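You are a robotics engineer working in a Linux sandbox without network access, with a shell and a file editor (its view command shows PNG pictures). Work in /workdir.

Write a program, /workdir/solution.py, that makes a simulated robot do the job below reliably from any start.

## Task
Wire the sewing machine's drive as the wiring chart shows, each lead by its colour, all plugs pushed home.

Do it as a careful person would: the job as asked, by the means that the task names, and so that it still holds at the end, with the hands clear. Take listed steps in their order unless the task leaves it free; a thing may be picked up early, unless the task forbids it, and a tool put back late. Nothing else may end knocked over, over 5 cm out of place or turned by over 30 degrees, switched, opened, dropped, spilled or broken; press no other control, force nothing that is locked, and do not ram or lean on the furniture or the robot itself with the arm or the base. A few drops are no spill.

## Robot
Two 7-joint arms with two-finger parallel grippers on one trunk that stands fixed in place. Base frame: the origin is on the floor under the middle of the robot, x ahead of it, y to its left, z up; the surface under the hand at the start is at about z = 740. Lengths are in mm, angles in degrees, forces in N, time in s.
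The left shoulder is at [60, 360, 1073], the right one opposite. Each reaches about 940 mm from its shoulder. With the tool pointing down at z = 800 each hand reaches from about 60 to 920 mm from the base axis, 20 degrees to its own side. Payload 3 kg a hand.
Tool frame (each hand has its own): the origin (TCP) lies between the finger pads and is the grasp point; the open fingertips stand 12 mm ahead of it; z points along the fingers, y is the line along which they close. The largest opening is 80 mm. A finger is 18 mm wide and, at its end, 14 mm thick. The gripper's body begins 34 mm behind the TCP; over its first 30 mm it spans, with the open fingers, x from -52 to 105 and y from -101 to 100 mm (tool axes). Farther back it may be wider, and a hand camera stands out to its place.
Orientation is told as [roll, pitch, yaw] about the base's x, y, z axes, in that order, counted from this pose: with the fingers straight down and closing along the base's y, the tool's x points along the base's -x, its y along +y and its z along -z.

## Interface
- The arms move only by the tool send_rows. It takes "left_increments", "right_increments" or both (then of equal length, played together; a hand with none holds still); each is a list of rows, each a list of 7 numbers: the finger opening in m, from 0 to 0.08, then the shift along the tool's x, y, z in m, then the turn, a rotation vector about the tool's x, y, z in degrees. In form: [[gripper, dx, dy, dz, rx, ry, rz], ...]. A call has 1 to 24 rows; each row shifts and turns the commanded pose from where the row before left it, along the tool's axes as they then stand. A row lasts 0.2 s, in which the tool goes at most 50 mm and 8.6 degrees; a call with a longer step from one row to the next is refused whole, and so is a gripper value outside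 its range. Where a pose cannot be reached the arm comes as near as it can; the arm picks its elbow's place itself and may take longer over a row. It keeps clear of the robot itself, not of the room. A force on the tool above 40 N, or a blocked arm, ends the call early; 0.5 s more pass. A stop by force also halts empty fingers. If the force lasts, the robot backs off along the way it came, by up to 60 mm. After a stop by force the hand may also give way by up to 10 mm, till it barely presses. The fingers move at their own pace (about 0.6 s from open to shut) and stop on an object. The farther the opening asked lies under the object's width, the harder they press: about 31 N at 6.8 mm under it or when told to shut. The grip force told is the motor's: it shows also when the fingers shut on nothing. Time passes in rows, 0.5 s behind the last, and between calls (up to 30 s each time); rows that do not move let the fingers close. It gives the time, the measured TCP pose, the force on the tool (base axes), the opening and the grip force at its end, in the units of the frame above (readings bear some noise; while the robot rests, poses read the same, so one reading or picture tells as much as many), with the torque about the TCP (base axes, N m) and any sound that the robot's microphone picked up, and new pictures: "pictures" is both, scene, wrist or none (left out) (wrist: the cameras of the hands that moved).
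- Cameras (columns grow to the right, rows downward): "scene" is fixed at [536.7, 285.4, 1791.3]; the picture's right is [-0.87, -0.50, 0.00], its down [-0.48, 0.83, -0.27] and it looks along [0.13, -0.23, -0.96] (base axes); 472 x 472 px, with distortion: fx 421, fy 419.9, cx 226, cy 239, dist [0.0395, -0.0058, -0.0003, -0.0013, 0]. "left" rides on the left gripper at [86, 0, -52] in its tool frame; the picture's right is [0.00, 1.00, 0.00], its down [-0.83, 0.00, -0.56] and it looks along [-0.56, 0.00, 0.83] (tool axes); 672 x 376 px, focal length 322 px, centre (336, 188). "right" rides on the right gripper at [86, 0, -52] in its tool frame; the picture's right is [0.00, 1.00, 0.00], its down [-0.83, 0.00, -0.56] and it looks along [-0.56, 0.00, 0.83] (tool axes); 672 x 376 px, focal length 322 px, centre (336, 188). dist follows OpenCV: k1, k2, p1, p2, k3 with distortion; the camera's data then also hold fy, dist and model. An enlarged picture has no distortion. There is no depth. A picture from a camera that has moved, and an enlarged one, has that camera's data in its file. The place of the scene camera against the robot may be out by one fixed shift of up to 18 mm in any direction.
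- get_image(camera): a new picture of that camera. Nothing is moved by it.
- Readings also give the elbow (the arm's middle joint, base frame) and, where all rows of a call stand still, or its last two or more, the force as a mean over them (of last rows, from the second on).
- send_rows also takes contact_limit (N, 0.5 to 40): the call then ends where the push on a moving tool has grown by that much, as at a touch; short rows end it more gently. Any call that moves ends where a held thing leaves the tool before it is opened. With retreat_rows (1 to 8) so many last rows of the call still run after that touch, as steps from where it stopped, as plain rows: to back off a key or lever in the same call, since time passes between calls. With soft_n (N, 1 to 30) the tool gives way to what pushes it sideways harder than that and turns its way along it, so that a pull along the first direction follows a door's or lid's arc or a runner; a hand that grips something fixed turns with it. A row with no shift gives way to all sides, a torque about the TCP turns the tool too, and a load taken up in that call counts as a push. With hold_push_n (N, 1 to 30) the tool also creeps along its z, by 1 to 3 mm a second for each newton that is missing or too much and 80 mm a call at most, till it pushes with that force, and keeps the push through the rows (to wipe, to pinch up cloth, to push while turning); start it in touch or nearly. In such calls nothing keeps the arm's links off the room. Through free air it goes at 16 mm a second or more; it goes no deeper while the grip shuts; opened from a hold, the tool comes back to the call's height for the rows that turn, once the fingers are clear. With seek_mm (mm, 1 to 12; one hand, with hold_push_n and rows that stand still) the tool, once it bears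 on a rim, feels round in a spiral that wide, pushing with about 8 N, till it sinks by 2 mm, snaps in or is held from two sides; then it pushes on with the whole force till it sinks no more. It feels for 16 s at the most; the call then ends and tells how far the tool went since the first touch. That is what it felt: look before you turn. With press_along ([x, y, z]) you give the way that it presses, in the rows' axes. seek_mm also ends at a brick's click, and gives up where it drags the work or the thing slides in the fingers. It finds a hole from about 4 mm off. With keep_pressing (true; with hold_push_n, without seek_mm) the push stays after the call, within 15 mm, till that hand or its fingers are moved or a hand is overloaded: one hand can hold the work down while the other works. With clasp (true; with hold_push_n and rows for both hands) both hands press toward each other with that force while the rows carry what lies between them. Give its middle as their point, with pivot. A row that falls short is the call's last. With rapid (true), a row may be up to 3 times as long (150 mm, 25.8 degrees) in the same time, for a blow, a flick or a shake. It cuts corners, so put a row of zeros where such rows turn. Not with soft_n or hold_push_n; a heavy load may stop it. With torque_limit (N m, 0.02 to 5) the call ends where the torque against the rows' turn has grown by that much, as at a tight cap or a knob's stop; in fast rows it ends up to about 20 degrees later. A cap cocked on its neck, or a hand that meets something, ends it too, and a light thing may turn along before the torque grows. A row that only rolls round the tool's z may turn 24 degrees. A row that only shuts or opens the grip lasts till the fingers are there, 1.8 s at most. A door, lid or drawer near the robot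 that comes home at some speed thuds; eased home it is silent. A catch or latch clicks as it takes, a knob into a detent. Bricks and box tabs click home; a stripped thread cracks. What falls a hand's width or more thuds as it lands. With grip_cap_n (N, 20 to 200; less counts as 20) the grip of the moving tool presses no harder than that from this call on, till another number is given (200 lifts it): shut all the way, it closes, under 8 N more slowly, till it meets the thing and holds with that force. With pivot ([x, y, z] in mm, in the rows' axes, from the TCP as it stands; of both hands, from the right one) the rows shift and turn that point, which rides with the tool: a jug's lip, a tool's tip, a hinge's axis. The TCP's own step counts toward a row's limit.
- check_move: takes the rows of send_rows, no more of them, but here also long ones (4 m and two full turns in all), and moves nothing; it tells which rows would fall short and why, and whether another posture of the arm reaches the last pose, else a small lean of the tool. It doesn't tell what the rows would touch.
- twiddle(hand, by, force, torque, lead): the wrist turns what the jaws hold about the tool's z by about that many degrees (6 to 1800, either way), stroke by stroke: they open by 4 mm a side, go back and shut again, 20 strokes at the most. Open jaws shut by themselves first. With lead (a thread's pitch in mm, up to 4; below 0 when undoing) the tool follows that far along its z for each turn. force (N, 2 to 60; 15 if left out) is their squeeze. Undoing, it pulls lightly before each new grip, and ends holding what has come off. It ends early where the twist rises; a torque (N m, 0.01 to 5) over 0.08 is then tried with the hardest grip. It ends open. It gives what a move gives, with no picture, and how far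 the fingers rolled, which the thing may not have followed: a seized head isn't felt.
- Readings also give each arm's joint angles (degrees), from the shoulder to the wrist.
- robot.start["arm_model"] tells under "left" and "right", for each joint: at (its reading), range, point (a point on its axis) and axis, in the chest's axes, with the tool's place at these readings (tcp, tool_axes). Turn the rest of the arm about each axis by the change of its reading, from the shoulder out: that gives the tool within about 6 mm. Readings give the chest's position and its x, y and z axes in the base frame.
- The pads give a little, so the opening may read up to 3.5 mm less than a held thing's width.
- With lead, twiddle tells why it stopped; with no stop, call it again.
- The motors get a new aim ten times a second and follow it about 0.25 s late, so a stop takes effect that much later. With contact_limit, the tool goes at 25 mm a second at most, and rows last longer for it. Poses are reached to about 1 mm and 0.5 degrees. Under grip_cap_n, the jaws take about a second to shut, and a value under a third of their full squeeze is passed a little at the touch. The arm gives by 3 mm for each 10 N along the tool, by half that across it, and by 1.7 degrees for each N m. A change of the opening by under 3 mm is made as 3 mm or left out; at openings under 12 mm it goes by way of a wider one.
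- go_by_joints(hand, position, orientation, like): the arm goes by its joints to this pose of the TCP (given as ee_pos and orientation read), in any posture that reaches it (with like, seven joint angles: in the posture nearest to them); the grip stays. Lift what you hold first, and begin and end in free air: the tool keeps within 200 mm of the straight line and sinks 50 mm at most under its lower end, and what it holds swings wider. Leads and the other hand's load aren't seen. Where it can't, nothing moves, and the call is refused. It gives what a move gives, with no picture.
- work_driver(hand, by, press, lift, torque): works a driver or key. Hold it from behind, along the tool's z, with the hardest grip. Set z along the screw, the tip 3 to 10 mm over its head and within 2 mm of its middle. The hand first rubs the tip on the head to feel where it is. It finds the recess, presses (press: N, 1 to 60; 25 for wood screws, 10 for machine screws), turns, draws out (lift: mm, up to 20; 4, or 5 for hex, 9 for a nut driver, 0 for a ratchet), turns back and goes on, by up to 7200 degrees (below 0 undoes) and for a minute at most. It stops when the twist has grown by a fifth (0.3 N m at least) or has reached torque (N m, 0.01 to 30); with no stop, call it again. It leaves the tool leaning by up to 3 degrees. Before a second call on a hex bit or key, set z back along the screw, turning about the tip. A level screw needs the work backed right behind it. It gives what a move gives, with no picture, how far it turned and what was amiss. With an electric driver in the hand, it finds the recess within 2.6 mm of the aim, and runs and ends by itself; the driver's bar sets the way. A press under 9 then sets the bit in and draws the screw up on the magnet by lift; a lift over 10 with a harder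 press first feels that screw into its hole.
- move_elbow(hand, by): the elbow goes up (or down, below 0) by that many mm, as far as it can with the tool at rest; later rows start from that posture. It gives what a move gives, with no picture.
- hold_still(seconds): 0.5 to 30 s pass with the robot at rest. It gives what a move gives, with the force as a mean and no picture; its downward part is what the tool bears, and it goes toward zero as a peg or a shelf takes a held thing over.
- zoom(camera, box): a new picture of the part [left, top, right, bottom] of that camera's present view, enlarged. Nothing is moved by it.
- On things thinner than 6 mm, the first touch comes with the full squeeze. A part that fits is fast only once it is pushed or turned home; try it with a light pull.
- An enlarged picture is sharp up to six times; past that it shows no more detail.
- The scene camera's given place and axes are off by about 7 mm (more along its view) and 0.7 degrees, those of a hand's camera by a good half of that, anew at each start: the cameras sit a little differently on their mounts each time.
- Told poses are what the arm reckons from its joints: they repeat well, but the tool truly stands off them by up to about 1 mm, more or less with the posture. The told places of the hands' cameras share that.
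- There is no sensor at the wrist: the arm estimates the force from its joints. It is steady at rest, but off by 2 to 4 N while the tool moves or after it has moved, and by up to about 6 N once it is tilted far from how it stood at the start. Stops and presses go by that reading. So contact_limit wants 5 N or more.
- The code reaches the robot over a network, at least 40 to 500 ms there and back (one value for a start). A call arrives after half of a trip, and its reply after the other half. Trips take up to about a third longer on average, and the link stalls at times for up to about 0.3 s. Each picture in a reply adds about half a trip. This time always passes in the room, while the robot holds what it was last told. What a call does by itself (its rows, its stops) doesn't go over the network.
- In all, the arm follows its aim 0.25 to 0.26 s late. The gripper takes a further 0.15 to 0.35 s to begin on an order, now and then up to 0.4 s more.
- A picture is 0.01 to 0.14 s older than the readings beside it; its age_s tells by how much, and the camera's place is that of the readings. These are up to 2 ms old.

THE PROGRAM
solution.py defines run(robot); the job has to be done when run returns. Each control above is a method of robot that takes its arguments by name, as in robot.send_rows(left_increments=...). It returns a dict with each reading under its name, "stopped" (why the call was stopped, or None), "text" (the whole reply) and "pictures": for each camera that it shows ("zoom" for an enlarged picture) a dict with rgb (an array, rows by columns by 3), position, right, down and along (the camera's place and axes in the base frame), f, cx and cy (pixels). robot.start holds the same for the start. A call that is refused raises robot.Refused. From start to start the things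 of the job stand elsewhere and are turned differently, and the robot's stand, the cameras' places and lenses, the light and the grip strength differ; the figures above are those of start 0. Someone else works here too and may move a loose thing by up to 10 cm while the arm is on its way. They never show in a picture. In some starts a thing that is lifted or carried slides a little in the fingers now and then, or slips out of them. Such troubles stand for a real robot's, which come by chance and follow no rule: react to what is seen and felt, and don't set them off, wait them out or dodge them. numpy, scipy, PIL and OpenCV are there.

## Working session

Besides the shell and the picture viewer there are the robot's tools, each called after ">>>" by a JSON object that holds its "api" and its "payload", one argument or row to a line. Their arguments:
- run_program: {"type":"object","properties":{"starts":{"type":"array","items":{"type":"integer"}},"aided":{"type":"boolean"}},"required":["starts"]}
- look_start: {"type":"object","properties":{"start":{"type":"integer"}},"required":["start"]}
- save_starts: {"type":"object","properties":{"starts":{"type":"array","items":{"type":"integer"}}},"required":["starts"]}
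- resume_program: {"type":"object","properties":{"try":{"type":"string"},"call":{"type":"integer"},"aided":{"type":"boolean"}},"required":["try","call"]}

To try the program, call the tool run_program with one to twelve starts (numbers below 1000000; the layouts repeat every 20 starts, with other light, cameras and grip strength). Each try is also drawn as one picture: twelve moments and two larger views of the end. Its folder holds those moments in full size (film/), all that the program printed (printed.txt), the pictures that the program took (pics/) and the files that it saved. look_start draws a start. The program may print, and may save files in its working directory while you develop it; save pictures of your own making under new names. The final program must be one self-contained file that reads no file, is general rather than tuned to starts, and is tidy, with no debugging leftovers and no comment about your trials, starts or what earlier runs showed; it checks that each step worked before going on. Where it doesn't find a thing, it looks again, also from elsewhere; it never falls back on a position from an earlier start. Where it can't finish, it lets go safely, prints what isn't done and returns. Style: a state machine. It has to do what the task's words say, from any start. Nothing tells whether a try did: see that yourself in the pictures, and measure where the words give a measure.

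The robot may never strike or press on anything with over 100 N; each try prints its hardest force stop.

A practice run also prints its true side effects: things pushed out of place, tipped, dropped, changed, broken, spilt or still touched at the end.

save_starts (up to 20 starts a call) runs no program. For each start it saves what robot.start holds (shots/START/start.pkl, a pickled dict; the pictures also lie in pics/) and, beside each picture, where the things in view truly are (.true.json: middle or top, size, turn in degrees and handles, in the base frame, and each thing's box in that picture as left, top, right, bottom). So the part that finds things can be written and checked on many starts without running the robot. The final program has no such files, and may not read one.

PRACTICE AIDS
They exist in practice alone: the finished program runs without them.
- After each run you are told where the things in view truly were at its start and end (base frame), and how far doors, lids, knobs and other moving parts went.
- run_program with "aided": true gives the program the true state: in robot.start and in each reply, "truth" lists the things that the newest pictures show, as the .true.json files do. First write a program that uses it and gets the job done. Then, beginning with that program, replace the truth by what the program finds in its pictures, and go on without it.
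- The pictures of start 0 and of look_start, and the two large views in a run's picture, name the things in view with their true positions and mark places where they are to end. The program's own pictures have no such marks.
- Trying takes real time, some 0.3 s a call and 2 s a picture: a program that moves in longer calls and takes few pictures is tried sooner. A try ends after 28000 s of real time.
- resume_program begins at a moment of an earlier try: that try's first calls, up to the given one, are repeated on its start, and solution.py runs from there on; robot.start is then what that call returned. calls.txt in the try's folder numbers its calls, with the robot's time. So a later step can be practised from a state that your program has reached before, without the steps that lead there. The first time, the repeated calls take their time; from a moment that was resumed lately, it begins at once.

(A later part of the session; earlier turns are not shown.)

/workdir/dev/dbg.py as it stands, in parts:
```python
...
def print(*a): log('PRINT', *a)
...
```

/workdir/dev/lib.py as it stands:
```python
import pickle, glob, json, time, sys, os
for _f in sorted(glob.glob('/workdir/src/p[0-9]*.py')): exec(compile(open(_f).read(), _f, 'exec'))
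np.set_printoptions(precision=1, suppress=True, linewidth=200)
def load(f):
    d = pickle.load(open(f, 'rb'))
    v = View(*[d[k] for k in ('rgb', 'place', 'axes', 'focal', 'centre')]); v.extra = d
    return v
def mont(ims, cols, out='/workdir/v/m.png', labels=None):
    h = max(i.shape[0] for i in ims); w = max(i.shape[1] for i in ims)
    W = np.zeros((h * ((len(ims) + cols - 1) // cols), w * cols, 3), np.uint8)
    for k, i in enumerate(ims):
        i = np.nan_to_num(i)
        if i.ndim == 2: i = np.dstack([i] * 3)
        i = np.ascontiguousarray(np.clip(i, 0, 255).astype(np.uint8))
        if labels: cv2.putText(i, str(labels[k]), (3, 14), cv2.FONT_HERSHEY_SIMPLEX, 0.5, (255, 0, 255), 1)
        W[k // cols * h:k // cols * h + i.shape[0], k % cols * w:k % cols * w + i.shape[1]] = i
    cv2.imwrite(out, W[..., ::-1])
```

>>> {"api": "run_program", "payload": {
  "starts": [126,127,128,129,130,131,132,133,134,135,136,137]
}}

```text
start 126: the program ran to its end; ended at 1135 s after 660 calls; force stops 0; side effects: none; picture: runs/053_start126/film.png
truly, at the start (base frame, mm): red lead middle [640.0, 150.0, 743.0]; red plug middle [604.0, 9.0, 749.0], turned -30.0 degrees; red plug middle [573.0, 27.0, 749.0], turned -30.0 degrees; yellow lead middle [525.0, 142.0, 743.0]; yellow plug middle [498.0, 5.0, 747.0], turned -11.0 degrees; yellow plug middle [462.0, 11.0, 747.0], turned -11.0 degrees; green lead middle [381.0, 206.0, 724.0]; green plug middle [476.0, 103.0, 747.0], turned 37.0 degrees; green plug middle [447.0, 82.0, 747.0], turned 36.0 degrees; blue lead middle [641.0, -236.0, 744.0]; blue plug middle [665.0, -95.0, 747.0], turned -4.0 degrees; blue plug middle [633.0, -93.0, 747.0], turned 8.0 degrees; black lead middle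 [591.0, -202.0, 744.0]; black plug middle [572.0, -61.0, 746.0], turned 14.0 degrees; black plug middle [537.0, -69.0, 746.0], turned 16.0 degrees; white lead middle [472.0, -253.0, 743.0]
truly, at the end (base frame, mm): red lead middle [553.0, 163.0, 752.0]; red plug middle [682.0, 255.0, 774.0], turned 90.0 degrees; red plug middle [682.0, 59.0, 774.0], turned 89.0 degrees; yellow lead middle [544.0, 163.0, 753.0]; yellow plug middle [682.0, 195.0, 774.0], turned 91.0 degrees; yellow plug middle [682.0, 98.0, 774.0], turned 90.0 degrees; green lead middle [575.0, 191.0, 757.0]; green plug middle [682.0, 365.0, 774.0], turned 92.0 degrees; green plug middle [682.0, 20.0, 774.0], turned 90.0 degrees; blue lead middle [590.0, -169.0, 757.0]; blue plug middle [682.0, -196.0, 774.0], turned -91.0 degrees; blue plug middle [682.0, -58.0, 774.0], turned -90.0 degrees; black lead middle [606.0, -178.0, 762.0]; black plug middle [681.0, -298.0, 774.0], turned -90.0 degrees; black plug middle [681.0, -19.0, 774.0], turned -90.0 degrees; white lead middle [562.0, -241.0, 755.0]

start 127: the program ran to its end; ended at 1020 s after 617 calls; force stops 0; side effects: none; picture: runs/053_start127/film.png
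truly, at the start (base frame, mm): red lead middle [568.0, 299.0, 743.0]; red plug middle [643.0, 176.0, 749.0], turned 24.0 degrees; red plug middle [610.0, 162.0, 749.0], turned 24.0 degrees; yellow lead middle [479.0, 117.0, 743.0]; yellow plug middle [531.0, -15.0, 747.0], turned 15.0 degrees; yellow plug middle [496.0, -24.0, 747.0], turned 15.0 degrees; green lead middle [441.0, 192.0, 743.0]; green plug middle [478.0, 52.0, 747.0], turned 8.0 degrees; green plug middle [442.0, 48.0, 747.0], turned 8.0 degrees; blue lead middle [589.0, -180.0, 743.0]; blue plug middle [627.0, -40.0, 747.0], turned -8.0 degrees; blue plug middle [592.0, -35.0, 747.0], turned -8.0 degrees; black lead middle [494.0, -291.0, 744.0]; black plug middle [551.0, -160.0, 746.0], turned -18.0 degrees; black plug middle [515.0, -150.0, 746.0], turned -15.0 degrees; white lead middle [446.0, -239.0, 744.0]
truly, at the end (base frame, mm): red lead middle [562.0, 189.0, 752.0]; red plug middle [682.0, 255.0, 774.0], turned 90.0 degrees; red plug middle [682.0, 59.0, 774.0], turned 90.0 degrees; yellow lead middle [548.0, 174.0, 754.0]; yellow plug middle [682.0, 195.0, 774.0], turned 89.0 degrees; yellow plug middle [682.0, 98.0, 774.0], turned 90.0 degrees; green lead middle [574.0, 193.0, 758.0]; green plug middle [682.0, 365.0, 774.0], turned 91.0 degrees; green plug middle [682.0, 20.0, 774.0], turned 90.0 degrees; blue lead middle [545.0, -135.0, 753.0]; blue plug middle [682.0, -197.0, 774.0], turned -89.0 degrees; blue plug middle [682.0, -58.0, 774.0], turned -90.0 degrees; black lead middle [595.0, -196.0, 760.0]; black plug middle [681.0, -298.0, 774.0], turned -90.0 degrees; black plug middle [681.0, -20.0, 774.0], turned -89.0 degrees; white lead middle [592.0, -211.0, 771.0]

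start 128: the program ran to its end; ended at 1372 s after 712 calls; force stops 0; side effects: none; picture: runs/053_start128/film.png
truly, at the start (base frame, mm): red lead middle [584.0, 324.0, 743.0]; red plug middle [641.0, 192.0, 749.0], turned 16.0 degrees; red plug middle [606.0, 182.0, 749.0], turned 16.0 degrees; yellow lead middle [502.0, 116.0, 743.0]; yellow plug middle [512.0, -24.0, 747.0], turned 5.0 degrees; yellow plug middle [476.0, -27.0, 747.0], turned 5.0 degrees; green lead middle [426.0, 252.0, 743.0]; green plug middle [467.0, 114.0, 747.0], turned 9.0 degrees; green plug middle [432.0, 108.0, 747.0], turned 9.0 degrees; blue lead middle [662.0, -178.0, 743.0]; blue plug middle [639.0, -33.0, 747.0], turned 34.0 degrees; blue plug middle [610.0, -53.0, 747.0], turned 34.0 degrees; black lead middle [585.0, -295.0, 743.0]; black plug middle [539.0, -160.0, 746.0], turned 26.0 degrees; black plug middle [507.0, -176.0, 746.0], turned 26.0 degrees; white lead middle [463.0, -247.0, 743.0]
truly, at the end (base frame, mm): red lead middle [553.0, 175.0, 753.0]; red plug middle [682.0, 255.0, 774.0], turned 90.0 degrees; red plug middle [682.0, 59.0, 774.0], turned 90.0 degrees; yellow lead middle [556.0, 155.0, 752.0]; yellow plug middle [682.0, 195.0, 774.0], turned 90.0 degrees; yellow plug middle [682.0, 98.0, 774.0], turned 90.0 degrees; green lead middle [577.0, 195.0, 757.0]; green plug middle [682.0, 365.0, 774.0], turned 91.0 degrees; green plug middle [682.0, 20.0, 774.0], turned 89.0 degrees; blue lead middle [545.0, -137.0, 753.0]; blue plug middle [683.0, -197.0, 774.0], turned -90.0 degrees; blue plug middle [682.0, -58.0, 774.0], turned -90.0 degrees; black lead middle [560.0, -156.0, 756.0]; black plug middle [681.0, -298.0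, 774.0], turned -90.0 degrees; black plug middle [681.0, -19.0, 774.0], turned -89.0 degrees; white lead middle [562.0, -242.0, 756.0]

start 129: the program ran to its end; ended at 1344 s after 675 calls; force stops 0; side effects: none; picture: runs/053_start129/film.png
truly, at the start (base frame, mm): red lead middle [647.0, 232.0, 743.0]; red plug middle [633.0, 88.0, 749.0], turned -13.0 degrees; red plug middle [597.0, 97.0, 749.0], turned -13.0 degrees; yellow lead middle [544.0, 229.0, 743.0]; yellow plug middle [553.0, 85.0, 747.0], turned -4.0 degrees; yellow plug middle [517.0, 88.0, 747.0], turned -4.0 degrees; green lead middle [430.0, 185.0, 743.0]; green plug middle [472.0, 47.0, 747.0], turned 9.0 degrees; green plug middle [436.0, 41.0, 747.0], turned 9.0 degrees; blue lead middle [561.0, -273.0, 743.0]; blue plug middle [653.0, -162.0, 747.0], turned -32.0 degrees; blue plug middle [622.0, -143.0, 747.0], turned -32.0 degrees; black lead middle [636.0, -193.0, 747.0]; black plug middle [601.0, -60.0, 746.0], turned 19.0 degrees; black plug middle [568.0, -71.0, 746.0], turned 19.0 degrees; white lead middle [401.0, -186.0, 736.0]
truly, at the end (base frame, mm): red lead middle [550.0, 160.0, 754.0]; red plug middle [682.0, 255.0, 774.0], turned 90.0 degrees; red plug middle [682.0, 59.0, 774.0], turned 90.0 degrees; yellow lead middle [542.0, 140.0, 756.0]; yellow plug middle [682.0, 195.0, 774.0], turned 90.0 degrees; yellow plug middle [682.0, 98.0, 774.0], turned 90.0 degrees; green lead middle [574.0, 186.0, 758.0]; green plug middle [682.0, 365.0, 774.0], turned 91.0 degrees; green plug middle [682.0, 20.0, 774.0], turned 90.0 degrees; blue lead middle [546.0, -147.0, 754.0]; blue plug middle [682.0, -197.0, 774.0], turned -89.0 degrees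; blue plug middle [682.0, -58.0, 774.0], turned -90.0 degrees; black lead middle [558.0, -161.0, 758.0]; black plug middle [681.0, -297.0, 774.0], turned -91.0 degrees; black plug middle [681.0, -19.0, 774.0], turned -90.0 degrees; white lead middle [561.0, -240.0, 757.0]

start 130: the program ran to its end; ended at 1253 s after 647 calls; force stops 0; side effects: none; picture: runs/053_start130/film.png
truly, at the start (base frame, mm): red lead middle [573.0, 264.0, 743.0]; red plug middle [594.0, 121.0, 749.0], turned 1.0 degrees; red plug middle [558.0, 120.0, 749.0], turned 1.0 degrees; yellow lead middle [468.0, 343.0, 743.0]; yellow plug middle [504.0, 203.0, 747.0], turned 7.0 degrees; yellow plug middle [468.0, 198.0, 747.0], turned 7.0 degrees; green lead middle [367.0, 245.0, 742.0]; green plug middle [420.0, 111.0, 747.0], turned 14.0 degrees; green plug middle [385.0, 102.0, 747.0], turned 14.0 degrees; blue lead middle [582.0, -154.0, 743.0]; blue plug middle [608.0, -13.0, 747.0], turned -2.0 degrees; blue plug middle [572.0, -9.0, 747.0], turned -3.0 degrees; black lead middle [525.0, -191.0, 744.0]; black plug middle [488.0, -52.0, 746.0], turned 23.0 degrees; black plug middle [457.0, -68.0, 746.0], turned 27.0 degrees; white lead middle [465.0, 2.0, 743.0]
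truly, at the end (base frame, mm): red lead middle [599.0, 269.0, 757.0]; red plug middle [632.0, 355.0, 774.0], turned 90.0 degrees; red plug middle [632.0, 159.0, 773.0], turned 101.0 degrees; yellow lead middle [492.0, 251.0, 753.0]; yellow plug middle [632.0, 295.0, 774.0], turned 90.0 degrees; yellow plug middle [632.0, 198.0, 774.0], turned 89.0 degrees; green lead middle [525.0, 293.0, 758.0]; green plug middle [632.0, 465.0, 774.0], turned 90.0 degrees; green plug middle [632.0, 120.0, 774.0], turned 90.0 degrees; blue lead middle [494.0, -29.0, 754.0]; blue plug middle [632.0, -97.0, 774.0], turned -90.0 degrees; blue plug middle [632.0, 42.0, 774.0], turned -89.0 degrees; black lead middle [511.0, -60.0, 756.0]; black plug middle [631.0, -198.0, 774.0], turned -90.0 degrees; black plug middle [631.0, 81.0, 774.0], turned -90.0 degrees; white lead middle [515.0, -131.0, 756.0]

start 131: the program ran to its end; ended at 1345 s after 724 calls; force stops 0; side effects: none; picture: runs/053_start131/film.png
truly, at the start (base frame, mm): red lead middle [575.0, 266.0, 743.0]; red plug middle [612.0, 127.0, 749.0], turned 8.0 degrees; red plug middle [577.0, 122.0, 749.0], turned 8.0 degrees; yellow lead middle [524.0, 118.0, 743.0]; yellow plug middle [519.0, -28.0, 747.0], turned -17.0 degrees; yellow plug middle [485.0, -17.0, 747.0], turned -17.0 degrees; green lead middle [371.0, 140.0, 742.0]; green plug middle [436.0, 11.0, 747.0], turned 19.0 degrees; green plug middle [402.0, -1.0, 747.0], turned 19.0 degrees; blue lead middle [614.0, -299.0, 743.0]; blue plug middle [597.0, -153.0, 747.0], turned 26.0 degrees; blue plug middle [565.0, -169.0, 747.0], turned 26.0 degrees; black lead middle [526.0, -186.0, 743.0]; black plug middle [594.0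, -60.0, 746.0], turned -4.0 degrees; black plug middle [559.0, -58.0, 746.0], turned -4.0 degrees; white lead middle [446.0, -264.0, 743.0]
truly, at the end (base frame, mm): red lead middle [498.0, 107.0, 756.0]; red plug middle [632.0, 205.0, 774.0], turned 90.0 degrees; red plug middle [632.0, 9.0, 774.0], turned 90.0 degrees; yellow lead middle [493.0, 86.0, 755.0]; yellow plug middle [632.0, 145.0, 774.0], turned 90.0 degrees; yellow plug middle [632.0, 48.0, 774.0], turned 90.0 degrees; green lead middle [526.0, 143.0, 755.0]; green plug middle [632.0, 315.0, 774.0], turned 90.0 degrees; green plug middle [632.0, -30.0, 774.0], turned 90.0 degrees; blue lead middle [496.0, -185.0, 752.0]; blue plug middle [632.0, -246.0, 774.0], turned -90.0 degrees; blue plug middle [632.0, -108.0, 774.0], turned -90.0 degrees; black lead middle [516.0, -197.0, 756.0]; black plug middle [631.0, -348.0, 774.0], turned -90.0 degrees; black plug middle [631.0, -69.0, 774.0], turned -90.0 degrees; white lead middle [512.0, -291.0, 756.0]
approach: the white plug is not where it was seen

start 132: the program ran to its end; ended at 1143 s after 638 calls; force stops 0; side effects: none; picture: runs/053_start132/film.png
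truly, at the start (base frame, mm): red lead middle [617.0, 180.0, 743.0]; red plug middle [668.0, 45.0, 749.0], turned 13.0 degrees; red plug middle [632.0, 37.0, 749.0], turned 13.0 degrees; yellow lead middle [617.0, 325.0, 744.0]; yellow plug middle [616.0, 181.0, 747.0], turned -8.0 degrees; yellow plug middle [580.0, 185.0, 747.0], turned -8.0 degrees; green lead middle [489.0, 352.0, 743.0]; green plug middle [534.0, 215.0, 747.0], turned 11.0 degrees; green plug middle [498.0, 208.0, 747.0], turned 11.0 degrees; blue lead middle [712.0, -171.0, 743.0]; blue plug middle [694.0, -25.0, 747.0], turned 29.0 degrees; blue plug middle [662.0, -43.0, 747.0], turned 29.0 degrees; black lead middle [541.0, -183.0, 744.0]; black plug middle [602.0, -51.0, 746.0], turned -17.0 degrees; black plug middle [568.0, -46.0, 746.0], turned -18.0 degrees; white lead middle [517.0, -212.0, 744.0]
truly, at the end (base frame, mm): red lead middle [617.0, 209.0, 755.0]; red plug middle [732.0, 305.0, 774.0], turned 90.0 degrees; red plug middle [732.0, 109.0, 774.0], turned 90.0 degrees; yellow lead middle [594.0, 215.0, 754.0]; yellow plug middle [732.0, 245.0, 774.0], turned 90.0 degrees; yellow plug middle [732.0, 148.0, 774.0], turned 89.0 degrees; green lead middle [626.0, 242.0, 756.0]; green plug middle [732.0, 415.0, 774.0], turned 90.0 degrees; green plug middle [732.0, 70.0, 774.0], turned 90.0 degrees; blue lead middle [595.0, -67.0, 753.0]; blue plug middle [732.0, -147.0, 774.0], turned -90.0 degrees; blue plug middle [732.0, -8.0, 774.0], turned -90.0 degrees; black lead middle [625.0, -128.0, 755.0]; black plug middle [731.0, -248.0, 774.0], turned -90.0 degrees; black plug middle [731.0, 31.0, 774.0], turned -90.0 degrees; white lead middle [624.0, -184.0, 758.0]
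approach: the white plug is not where it was seen

start 133: the program ran to its end; ended at 1122 s after 634 calls; force stops 0; side effects: none; picture: runs/053_start133/film.png
truly, at the start (base frame, mm): red lead middle [581.0, 114.0, 743.0]; red plug middle [607.0, -13.0, 749.0], turned 29.0 degrees; red plug middle [576.0, -31.0, 749.0], turned 29.0 degrees; yellow lead middle [545.0, 237.0, 743.0]; yellow plug middle [558.0, 90.0, 747.0], turned -1.0 degrees; yellow plug middle [522.0, 98.0, 747.0], turned -8.0 degrees; green lead middle [487.0, 294.0, 743.0]; green plug middle [471.0, 156.0, 747.0], turned -14.0 degrees; green plug middle [442.0, 154.0, 747.0], turned -18.0 degrees; blue lead middle [659.0, -369.0, 743.0]; blue plug middle [657.0, -223.0, 747.0], turned 8.0 degrees; blue plug middle [621.0, -231.0, 747.0], turned 8.0 degrees; black lead middle [567.0, -121.0, 743.0]; black plug middle [494.0, 1.0, 746.0], turned 38.0 degrees; black plug middle [466.0, -21.0, 746.0], turned 38.0 degrees; white lead middle [452.0, -306.0, 743.0]
truly, at the end (base frame, mm): red lead middle [554.0, 127.0, 753.0]; red plug middle [682.0, 205.0, 774.0], turned 90.0 degrees; red plug middle [682.0, 9.0, 774.0], turned 90.0 degrees; yellow lead middle [545.0, 119.0, 755.0]; yellow plug middle [682.0, 145.0, 774.0], turned 90.0 degrees; yellow plug middle [682.0, 47.0, 774.0], turned 90.0 degrees; green lead middle [575.0, 142.0, 759.0]; green plug middle [682.0, 315.0, 774.0], turned 91.0 degrees; green plug middle [682.0, -30.0, 774.0], turned 89.0 degrees; blue lead middle [547.0, -196.0, 753.0]; blue plug middle [682.0, -247.0, 774.0], turned -90.0 degrees; blue plug middle [682.0, -108.0, 774.0], turned -90.0 degrees; black lead middle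 [579.0, -222.0, 760.0]; black plug middle [681.0, -348.0, 774.0], turned -90.0 degrees; black plug middle [681.0, -70.0, 774.0], turned 90.0 degrees; white lead middle [562.0, -291.0, 755.0]
approach: the white plug is not where it was seen

start 134: the program ran to its end; ended at 1265 s after 731 calls; force stops 0; side effects: none; picture: runs/053_start134/film.png
truly, at the start (base frame, mm): red lead middle [605.0, 222.0, 743.0]; red plug middle [638.0, 82.0, 749.0], turned 6.0 degrees; red plug middle [603.0, 78.0, 749.0], turned 6.0 degrees; yellow lead middle [508.0, 154.0, 743.0]; yellow plug middle [554.0, 29.0, 747.0], turned 33.0 degrees; yellow plug middle [524.0, 9.0, 747.0], turned 33.0 degrees; green lead middle [432.0, 234.0, 743.0]; green plug middle [488.0, 101.0, 747.0], turned 16.0 degrees; green plug middle [453.0, 92.0, 747.0], turned 16.0 degrees; blue lead middle [664.0, -297.0, 743.0]; blue plug middle [654.0, -151.0, 747.0], turned 23.0 degrees; blue plug middle [620.0, -165.0, 747.0], turned 23.0 degrees; black lead middle [579.0, -167.0, 743.0]; black plug middle [658.0, -45.0, 746.0], turned -12.0 degrees; black plug middle [623.0, -38.0, 746.0], turned -12.0 degrees; white lead middle [423.0, -278.0, 743.0]
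truly, at the end (base frame, mm): red lead middle [554.0, 168.0, 753.0]; red plug middle [682.0, 255.0, 774.0], turned 90.0 degrees; red plug middle [682.0, 59.0, 774.0], turned 90.0 degrees; yellow lead middle [546.0, 173.0, 753.0]; yellow plug middle [682.0, 195.0, 774.0], turned 90.0 degrees; yellow plug middle [682.0, 98.0, 773.0], turned 90.0 degrees; green lead middle [576.0, 194.0, 757.0]; green plug middle [682.0, 365.0, 774.0], turned 91.0 degrees; green plug middle [682.0, 20.0, 774.0], turned 89.0 degrees; blue lead middle [546.0, -136.0, 752.0]; blue plug middle [682.0, -197.0, 774.0], turned -90.0 degrees; blue plug middle [682.0, -58.0, 774.0], turned -90.0 degrees; black lead middle [564.0, -148.0, 755.0]; black plug middle [681.0, -298.0, 774.0], turned -91.0 degrees; black plug middle [681.0, -19.0, 774.0], turned -90.0 degrees; white lead middle [561.0, -241.0, 754.0]

start 135: the program ran to its end; ended at 1091 s after 656 calls; force stops 2, the hardest at 42 N; side effects: none; picture: runs/053_start135/film.png
truly, at the start (base frame, mm): red lead middle [713.0, 298.0, 743.0]; red plug middle [699.0, 152.0, 749.0], turned -27.0 degrees; red plug middle [667.0, 168.0, 749.0], turned -27.0 degrees; yellow lead middle [589.0, 233.0, 743.0]; yellow plug middle [560.0, 92.0, 747.0], turned -19.0 degrees; yellow plug middle [526.0, 103.0, 747.0], turned -19.0 degrees; green lead middle [497.0, 413.0, 743.0]; green plug middle [522.0, 271.0, 747.0], turned 3.0 degrees; blue lead middle [642.0, -182.0, 743.0]; blue plug middle [680.0, -43.0, 747.0], turned -8.0 degrees; blue plug middle [645.0, -38.0, 747.0], turned -8.0 degrees; black lead middle [555.0, -129.0, 743.0]; black plug middle [600.0, 6.0, 746.0], turned -11.0 degrees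; black plug middle [565.0, 13.0, 746.0], turned -11.0 degrees; white lead middle [492.0, -126.0, 743.0]; white plug middle [512.0, 15.0, 746.0], turned -1.0 degrees
truly, at the end (base frame, mm): red lead middle [599.0, 254.0, 753.0]; red plug middle [732.0, 355.0, 774.0], turned 90.0 degrees; red plug middle [732.0, 159.0, 774.0], turned 90.0 degrees; yellow lead middle [592.0, 246.0, 754.0]; yellow plug middle [732.0, 295.0, 774.0], turned 90.0 degrees; yellow plug middle [732.0, 198.0, 774.0], turned 89.0 degrees; green lead middle [625.0, 292.0, 756.0]; green plug middle [732.0, 464.0, 774.0], turned 92.0 degrees; green plug middle [732.0, 120.0, 774.0], turned 89.0 degrees; blue lead middle [597.0, -46.0, 752.0]; blue plug middle [732.0, -97.0, 774.0], turned -90.0 degrees; blue plug middle [732.0, 42.0, 774.0], turned -90.0 degrees; black lead middle [610.0, -58.0, 756.0]; black plug middle [731.0, -198.0, 774.0], turned -91.0 degrees; black plug middle [731.0, 80.0, 774.0], turned -89.0 degrees; white lead middle [611.0, -141.0, 756.0]

start 136: the program ran to its end; ended at 1181 s after 656 calls; force stops 0; side effects: none; picture: runs/053_start136/film.png
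truly, at the start (base frame, mm): red lead middle [606.0, 200.0, 743.0]; red plug middle [584.0, 56.0, 749.0], turned -32.0 degrees; red plug middle [554.0, 75.0, 749.0], turned -32.0 degrees; yellow lead middle [519.0, 206.0, 743.0]; yellow plug middle [490.0, 65.0, 747.0], turned -19.0 degrees; yellow plug middle [456.0, 76.0, 747.0], turned -19.0 degrees; green lead middle [402.0, 306.0, 743.0]; green plug middle [436.0, 166.0, 747.0], turned 6.0 degrees; green plug middle [401.0, 162.0, 747.0], turned 6.0 degrees; blue lead middle [587.0, -201.0, 743.0]; blue plug middle [598.0, -56.0, 747.0], turned 12.0 degrees; blue plug middle [563.0, -63.0, 747.0], turned 12.0 degrees; black lead middle [461.0, -228.0, 743.0]; black plug middle [508.0, -94.0, 746.0], turned -12.0 degrees; black plug middle [473.0, -86.0, 746.0], turned -12.0 degrees; white lead middle [389.0, -202.0, 743.0]
truly, at the end (base frame, mm): red lead middle [497.0, 205.0, 756.0]; red plug middle [632.0, 305.0, 774.0], turned 90.0 degrees; red plug middle [632.0, 109.0, 774.0], turned 90.0 degrees; yellow lead middle [493.0, 207.0, 753.0]; yellow plug middle [632.0, 245.0, 774.0], turned 90.0 degrees; yellow plug middle [632.0, 147.0, 774.0], turned 90.0 degrees; green lead middle [527.0, 243.0, 756.0]; green plug middle [632.0, 415.0, 774.0], turned 90.0 degrees; green plug middle [632.0, 70.0, 774.0], turned 89.0 degrees; blue lead middle [494.0, -76.0, 753.0]; blue plug middle [632.0, -147.0, 774.0], turned -89.0 degrees; blue plug middle [632.0, -8.0, 774.0], turned -90.0 degrees; black lead middle [510.0, -107.0, 756.0]; black plug middle [631.0, -248.0, 774.0], turned -90.0 degrees; black plug middle [631.0, 30.0, 774.0], turned -90.0 degrees; white lead middle [511.0, -191.0, 755.0]

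start 137: the program ran to its end; ended at 1077 s after 625 calls; force stops 1, the hardest at 40 N; side effects: none; picture: runs/053_start137/film.png
truly, at the start (base frame, mm): red lead middle [477.0, 154.0, 743.0]; red plug middle [546.0, 28.0, 749.0], turned 21.0 degrees; red plug middle [513.0, 14.0, 749.0], turned 21.0 degrees; yellow lead middle [398.0, 114.0, 743.0]; yellow plug middle [446.0, -25.0, 747.0], turned 15.0 degrees; yellow plug middle [410.0, -27.0, 747.0], turned 8.0 degrees; green lead middle [303.0, 191.0, 741.0]; green plug middle [365.0, 69.0, 747.0], turned 21.0 degrees; green plug middle [340.0, 47.0, 747.0], turned 13.0 degrees; blue lead middle [500.0, -362.0, 743.0]; blue plug middle [535.0, -222.0, 747.0], turned -7.0 degrees; blue plug middle [499.0, -217.0, 747.0], turned -7.0 degrees; black lead middle [449.0, -273.0, 743.0]; black plug middle [496.0, -138.0, 746.0], turned -12.0 degrees; black plug middle [461.0, -131.0, 746.0], turned -12.0 degrees; white lead middle [313.0, -375.0, 740.0]
truly, at the end (base frame, mm): red lead middle [450.0, 109.0, 752.0]; red plug middle [582.0, 205.0, 774.0], turned 90.0 degrees; red plug middle [582.0, 9.0, 774.0], turned 90.0 degrees; yellow lead middle [444.0, 115.0, 755.0]; yellow plug middle [582.0, 145.0, 774.0], turned 89.0 degrees; yellow plug middle [582.0, 48.0, 774.0], turned 90.0 degrees; green lead middle [475.0, 142.0, 758.0]; green plug middle [582.0, 315.0, 774.0], turned 91.0 degrees; green plug middle [582.0, -30.0, 774.0], turned 90.0 degrees; blue lead middle [446.0, -193.0, 753.0]; blue plug middle [582.0, -247.0, 774.0], turned -89.0 degrees; blue plug middle [582.0, -108.0, 774.0], turned -90.0 degrees; black lead middle [460.0, -207.0, 756.0]; black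 plug middle [581.0, -348.0, 774.0], turned -90.0 degrees; black plug middle [581.0, -69.0, 774.0], turned -90.0 degrees; white lead middle [462.0, -291.0, 757.0]
move_aside: the left hand is held up at [443. 122. 781.]
take: the fingers met something at the yellow plug
```

```bash
cd /workdir && cat dev/ends2.py; python dev/ends2.py 053; for s in 130 133 135 137; do echo == $s; cat runs/053_start$s/printed.txt; done; ls runs/053_start130 runs/053_start130/film; tail -5 runs/053_start130/calls.txt
```

```text
# usage: ends2.py RUN : the row of sockets in the last overview of each hand (final builds)
exec(open('/workdir/dev/lib.py').read())
def pic(f):
    j=json.load(open(f[:-4]+'.json'))
    return View(cv2.imread(f)[...,::-1].copy(),np.array(j['position']),Rot.from_matrix(np.array([j['right'],j['down'],j['along']]).T).as_matrix(),j['f'],np.array([j['cx'],j['cy']]))
if sys.argv[0].endswith('ends2.py'):
  rows=[]
  for run in sorted(glob.glob('/workdir/runs/%s_start*'%sys.argv[1])):
    parts=[]
    for hand,side in (('left',1),('right',-1)):
        f=[f for f in sorted(glob.glob(run+'/pics/*_%s.png'%hand),key=lambda f:int(os.path.basename(f).split('_')[0])) if abs(json.load(open(f[:-4]+'.json'))['position'][2]-1110)<4][-1]
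        v=pic(f); m=v.place+[185,-150*side,0]
        ys=m[1]+(np.arange(400,0,-0.55) if side==1 else np.arange(0,-410,-0.55)); xs=m[0]+np.arange(12,-52,-0.55)
        xx,yy=np.meshgrid(xs,ys,indexing='ij')
        parts.append(np.nan_to_num(v.sample(v.rgb.astype(np.float32),np.dstack([xx,yy,np.full_like(xx,780)]))).astype(np.uint8))
    im=np.ascontiguousarray(np.hstack(parts)); cv2.putText(im,run.split('start')[1],(2,112),0,0.6,(255,0,255),2); rows.append(im)
  cv2.imwrite('/workdir/v/m.png',np.vstack(rows)[...,::-1])
== 130
== 133
approach: the white plug is not where it was seen
== 135
== 137
move_aside: the left hand is held up at [443. 122. 781.]
take: the fingers met something at the yellow plug
runs/053_start130:
calls.txt
film
film.png
pics
printed.txt
solution.py

runs/053_start130/film:
00_0s.png
01_39s.png
02_85s.png
03_142s.png
04_207s.png
05_291s.png
06_409s.png
07_566s.png
08_754s.png
09_927s.png
10_1090s.png
11_1253s.png
642 1246.5 s go_by_joints
643 1246.9 s get_image
644 1248.2 s send_rows
645 1250.4 s go_by_joints
646 1252.4 s go_by_joints
```

View /workdir/v/m.png

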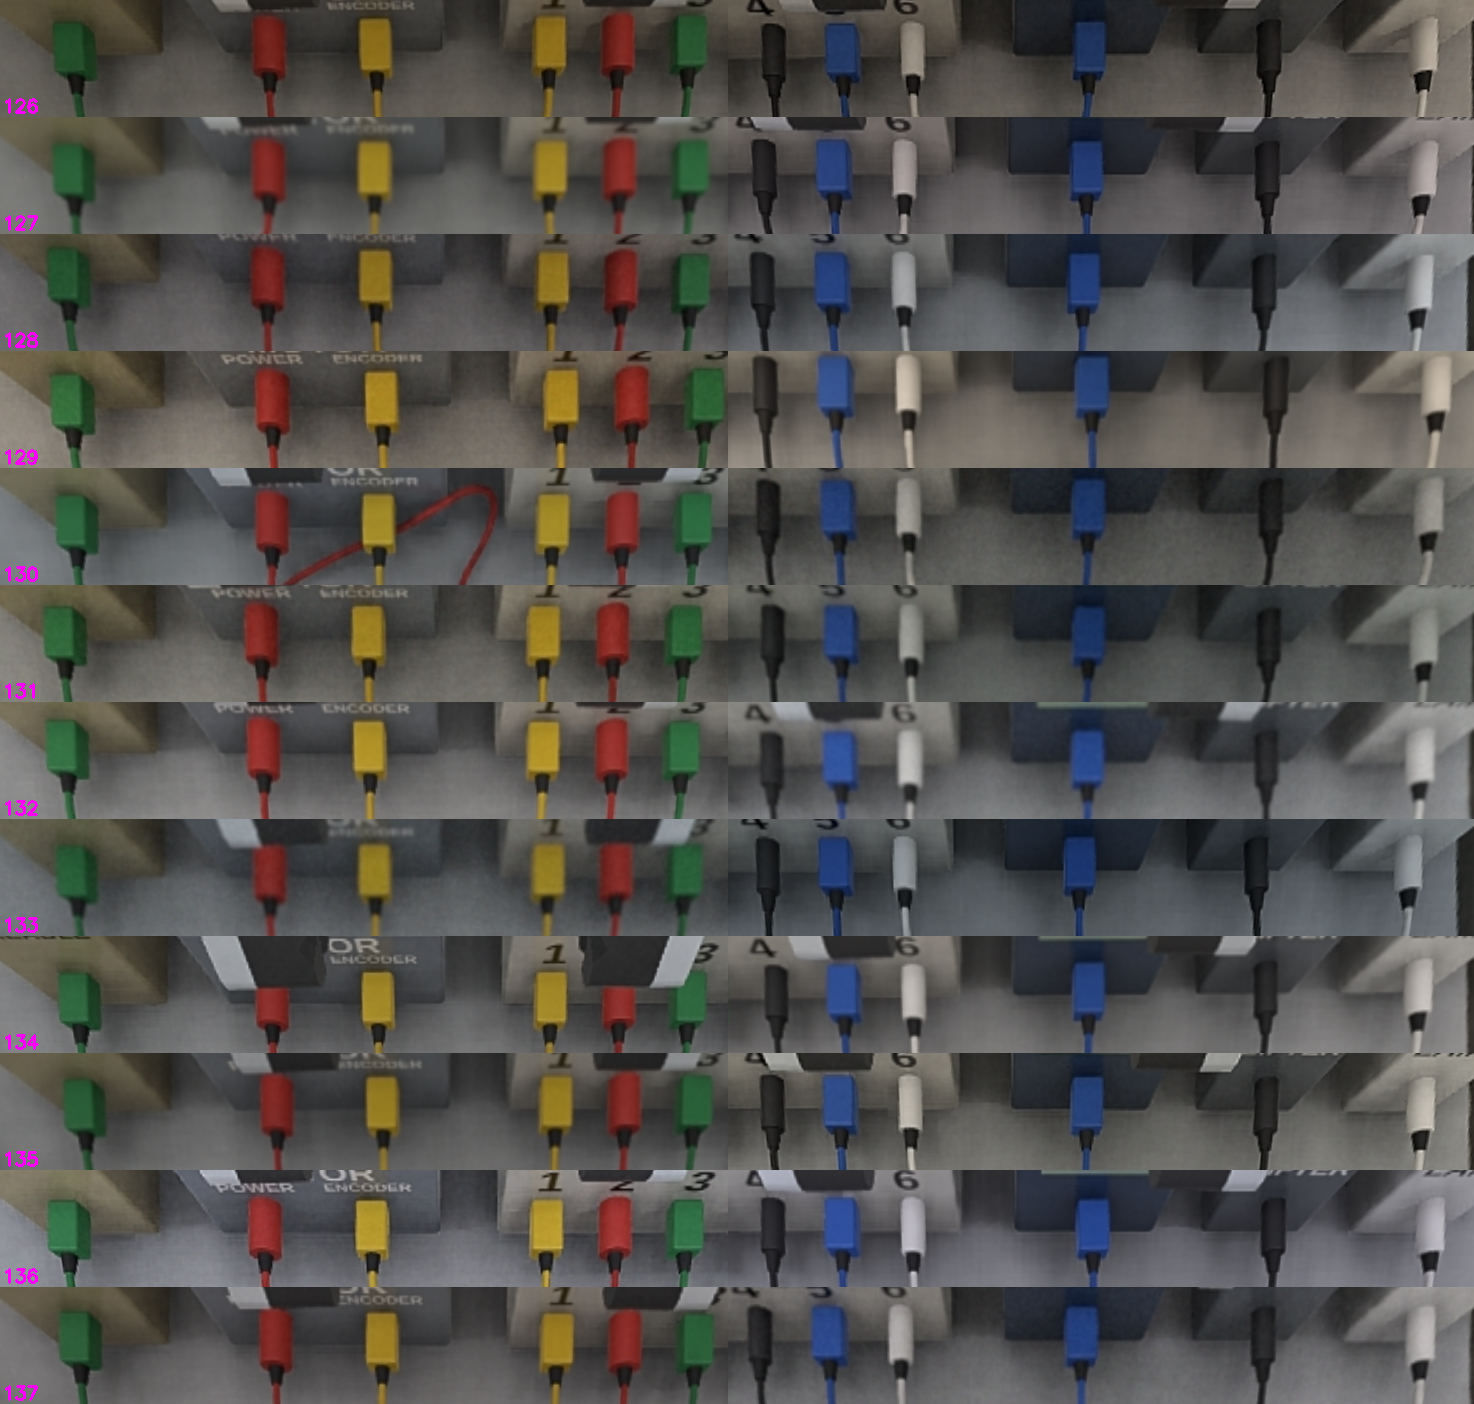

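View /workdir/runs/053_start130/film.png

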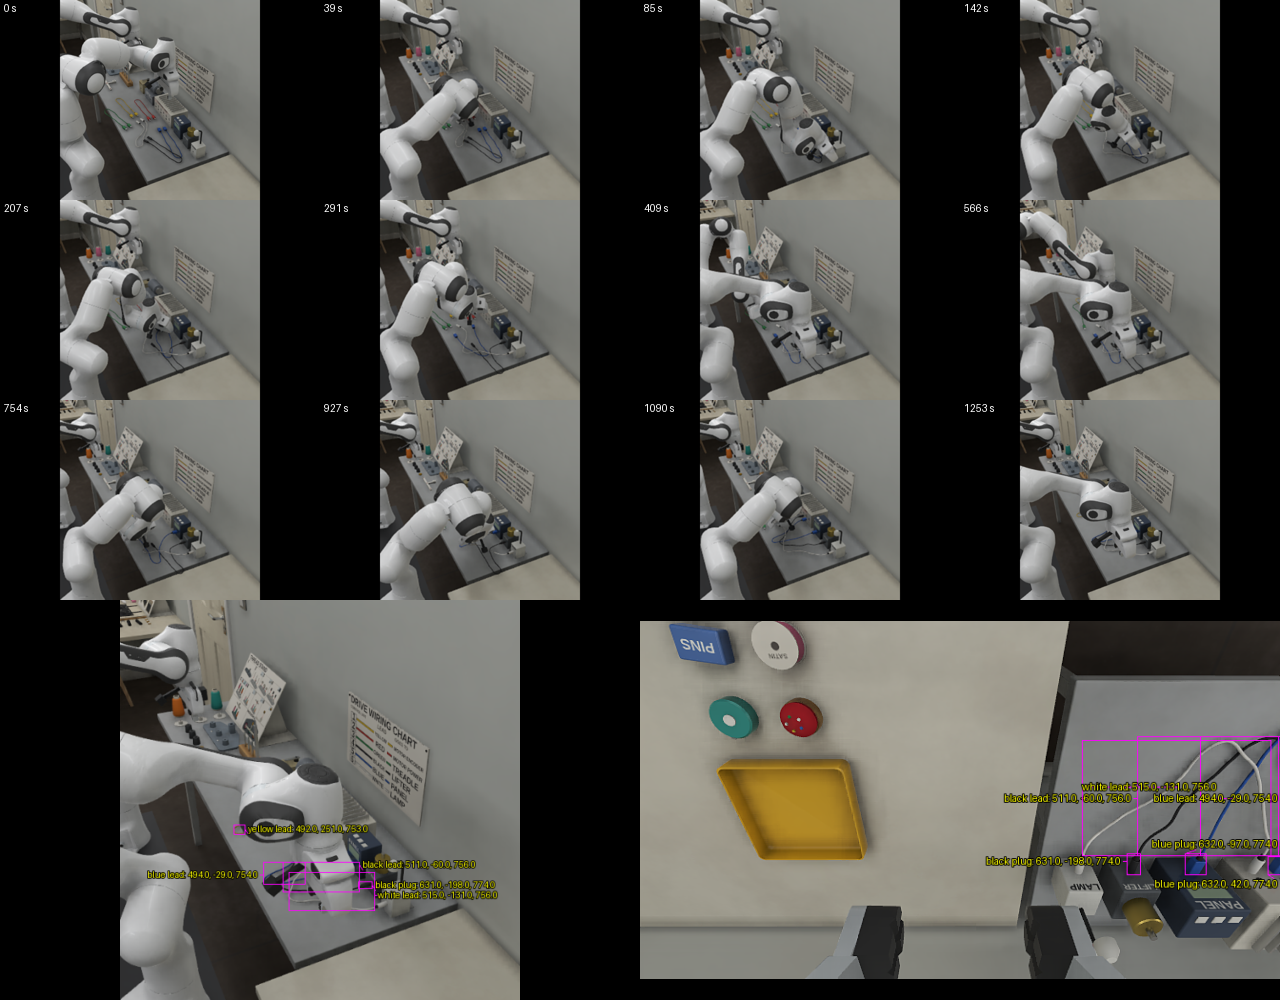

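```bash
cd /workdir && ls runs/053_start130/pics | grep png | tail -8; cat runs/053_start130/pics/$(ls runs/053_start130/pics | grep true | tail -1) 2>/dev/null | head -c 600
```

```text
564_left.png
604_left.png
608_right.png
611_right.png
653_left.png
658_left.png
698_left.png
702_right.png
```

```bash
cd /workdir && python - <<'E'
import cv2,glob,os,numpy as np
fs=sorted(glob.glob('runs/053_start130/pics/*_left.png'),key=lambda f:int(os.path.basename(f).split('_')[0]))
print(fs[-4:])
ims=[cv2.resize(cv2.imread(f),None,fx=1.5,fy=1.5,interpolation=cv2.INTER_CUBIC) for f in (fs[-2],fs[-1])]
cv2.imwrite('v/m.png',np.vstack(ims))
E
```

```text
['runs/053_start130/pics/604_left.png', 'runs/053_start130/pics/653_left.png', 'runs/053_start130/pics/658_left.png', 'runs/053_start130/pics/698_left.png']
```

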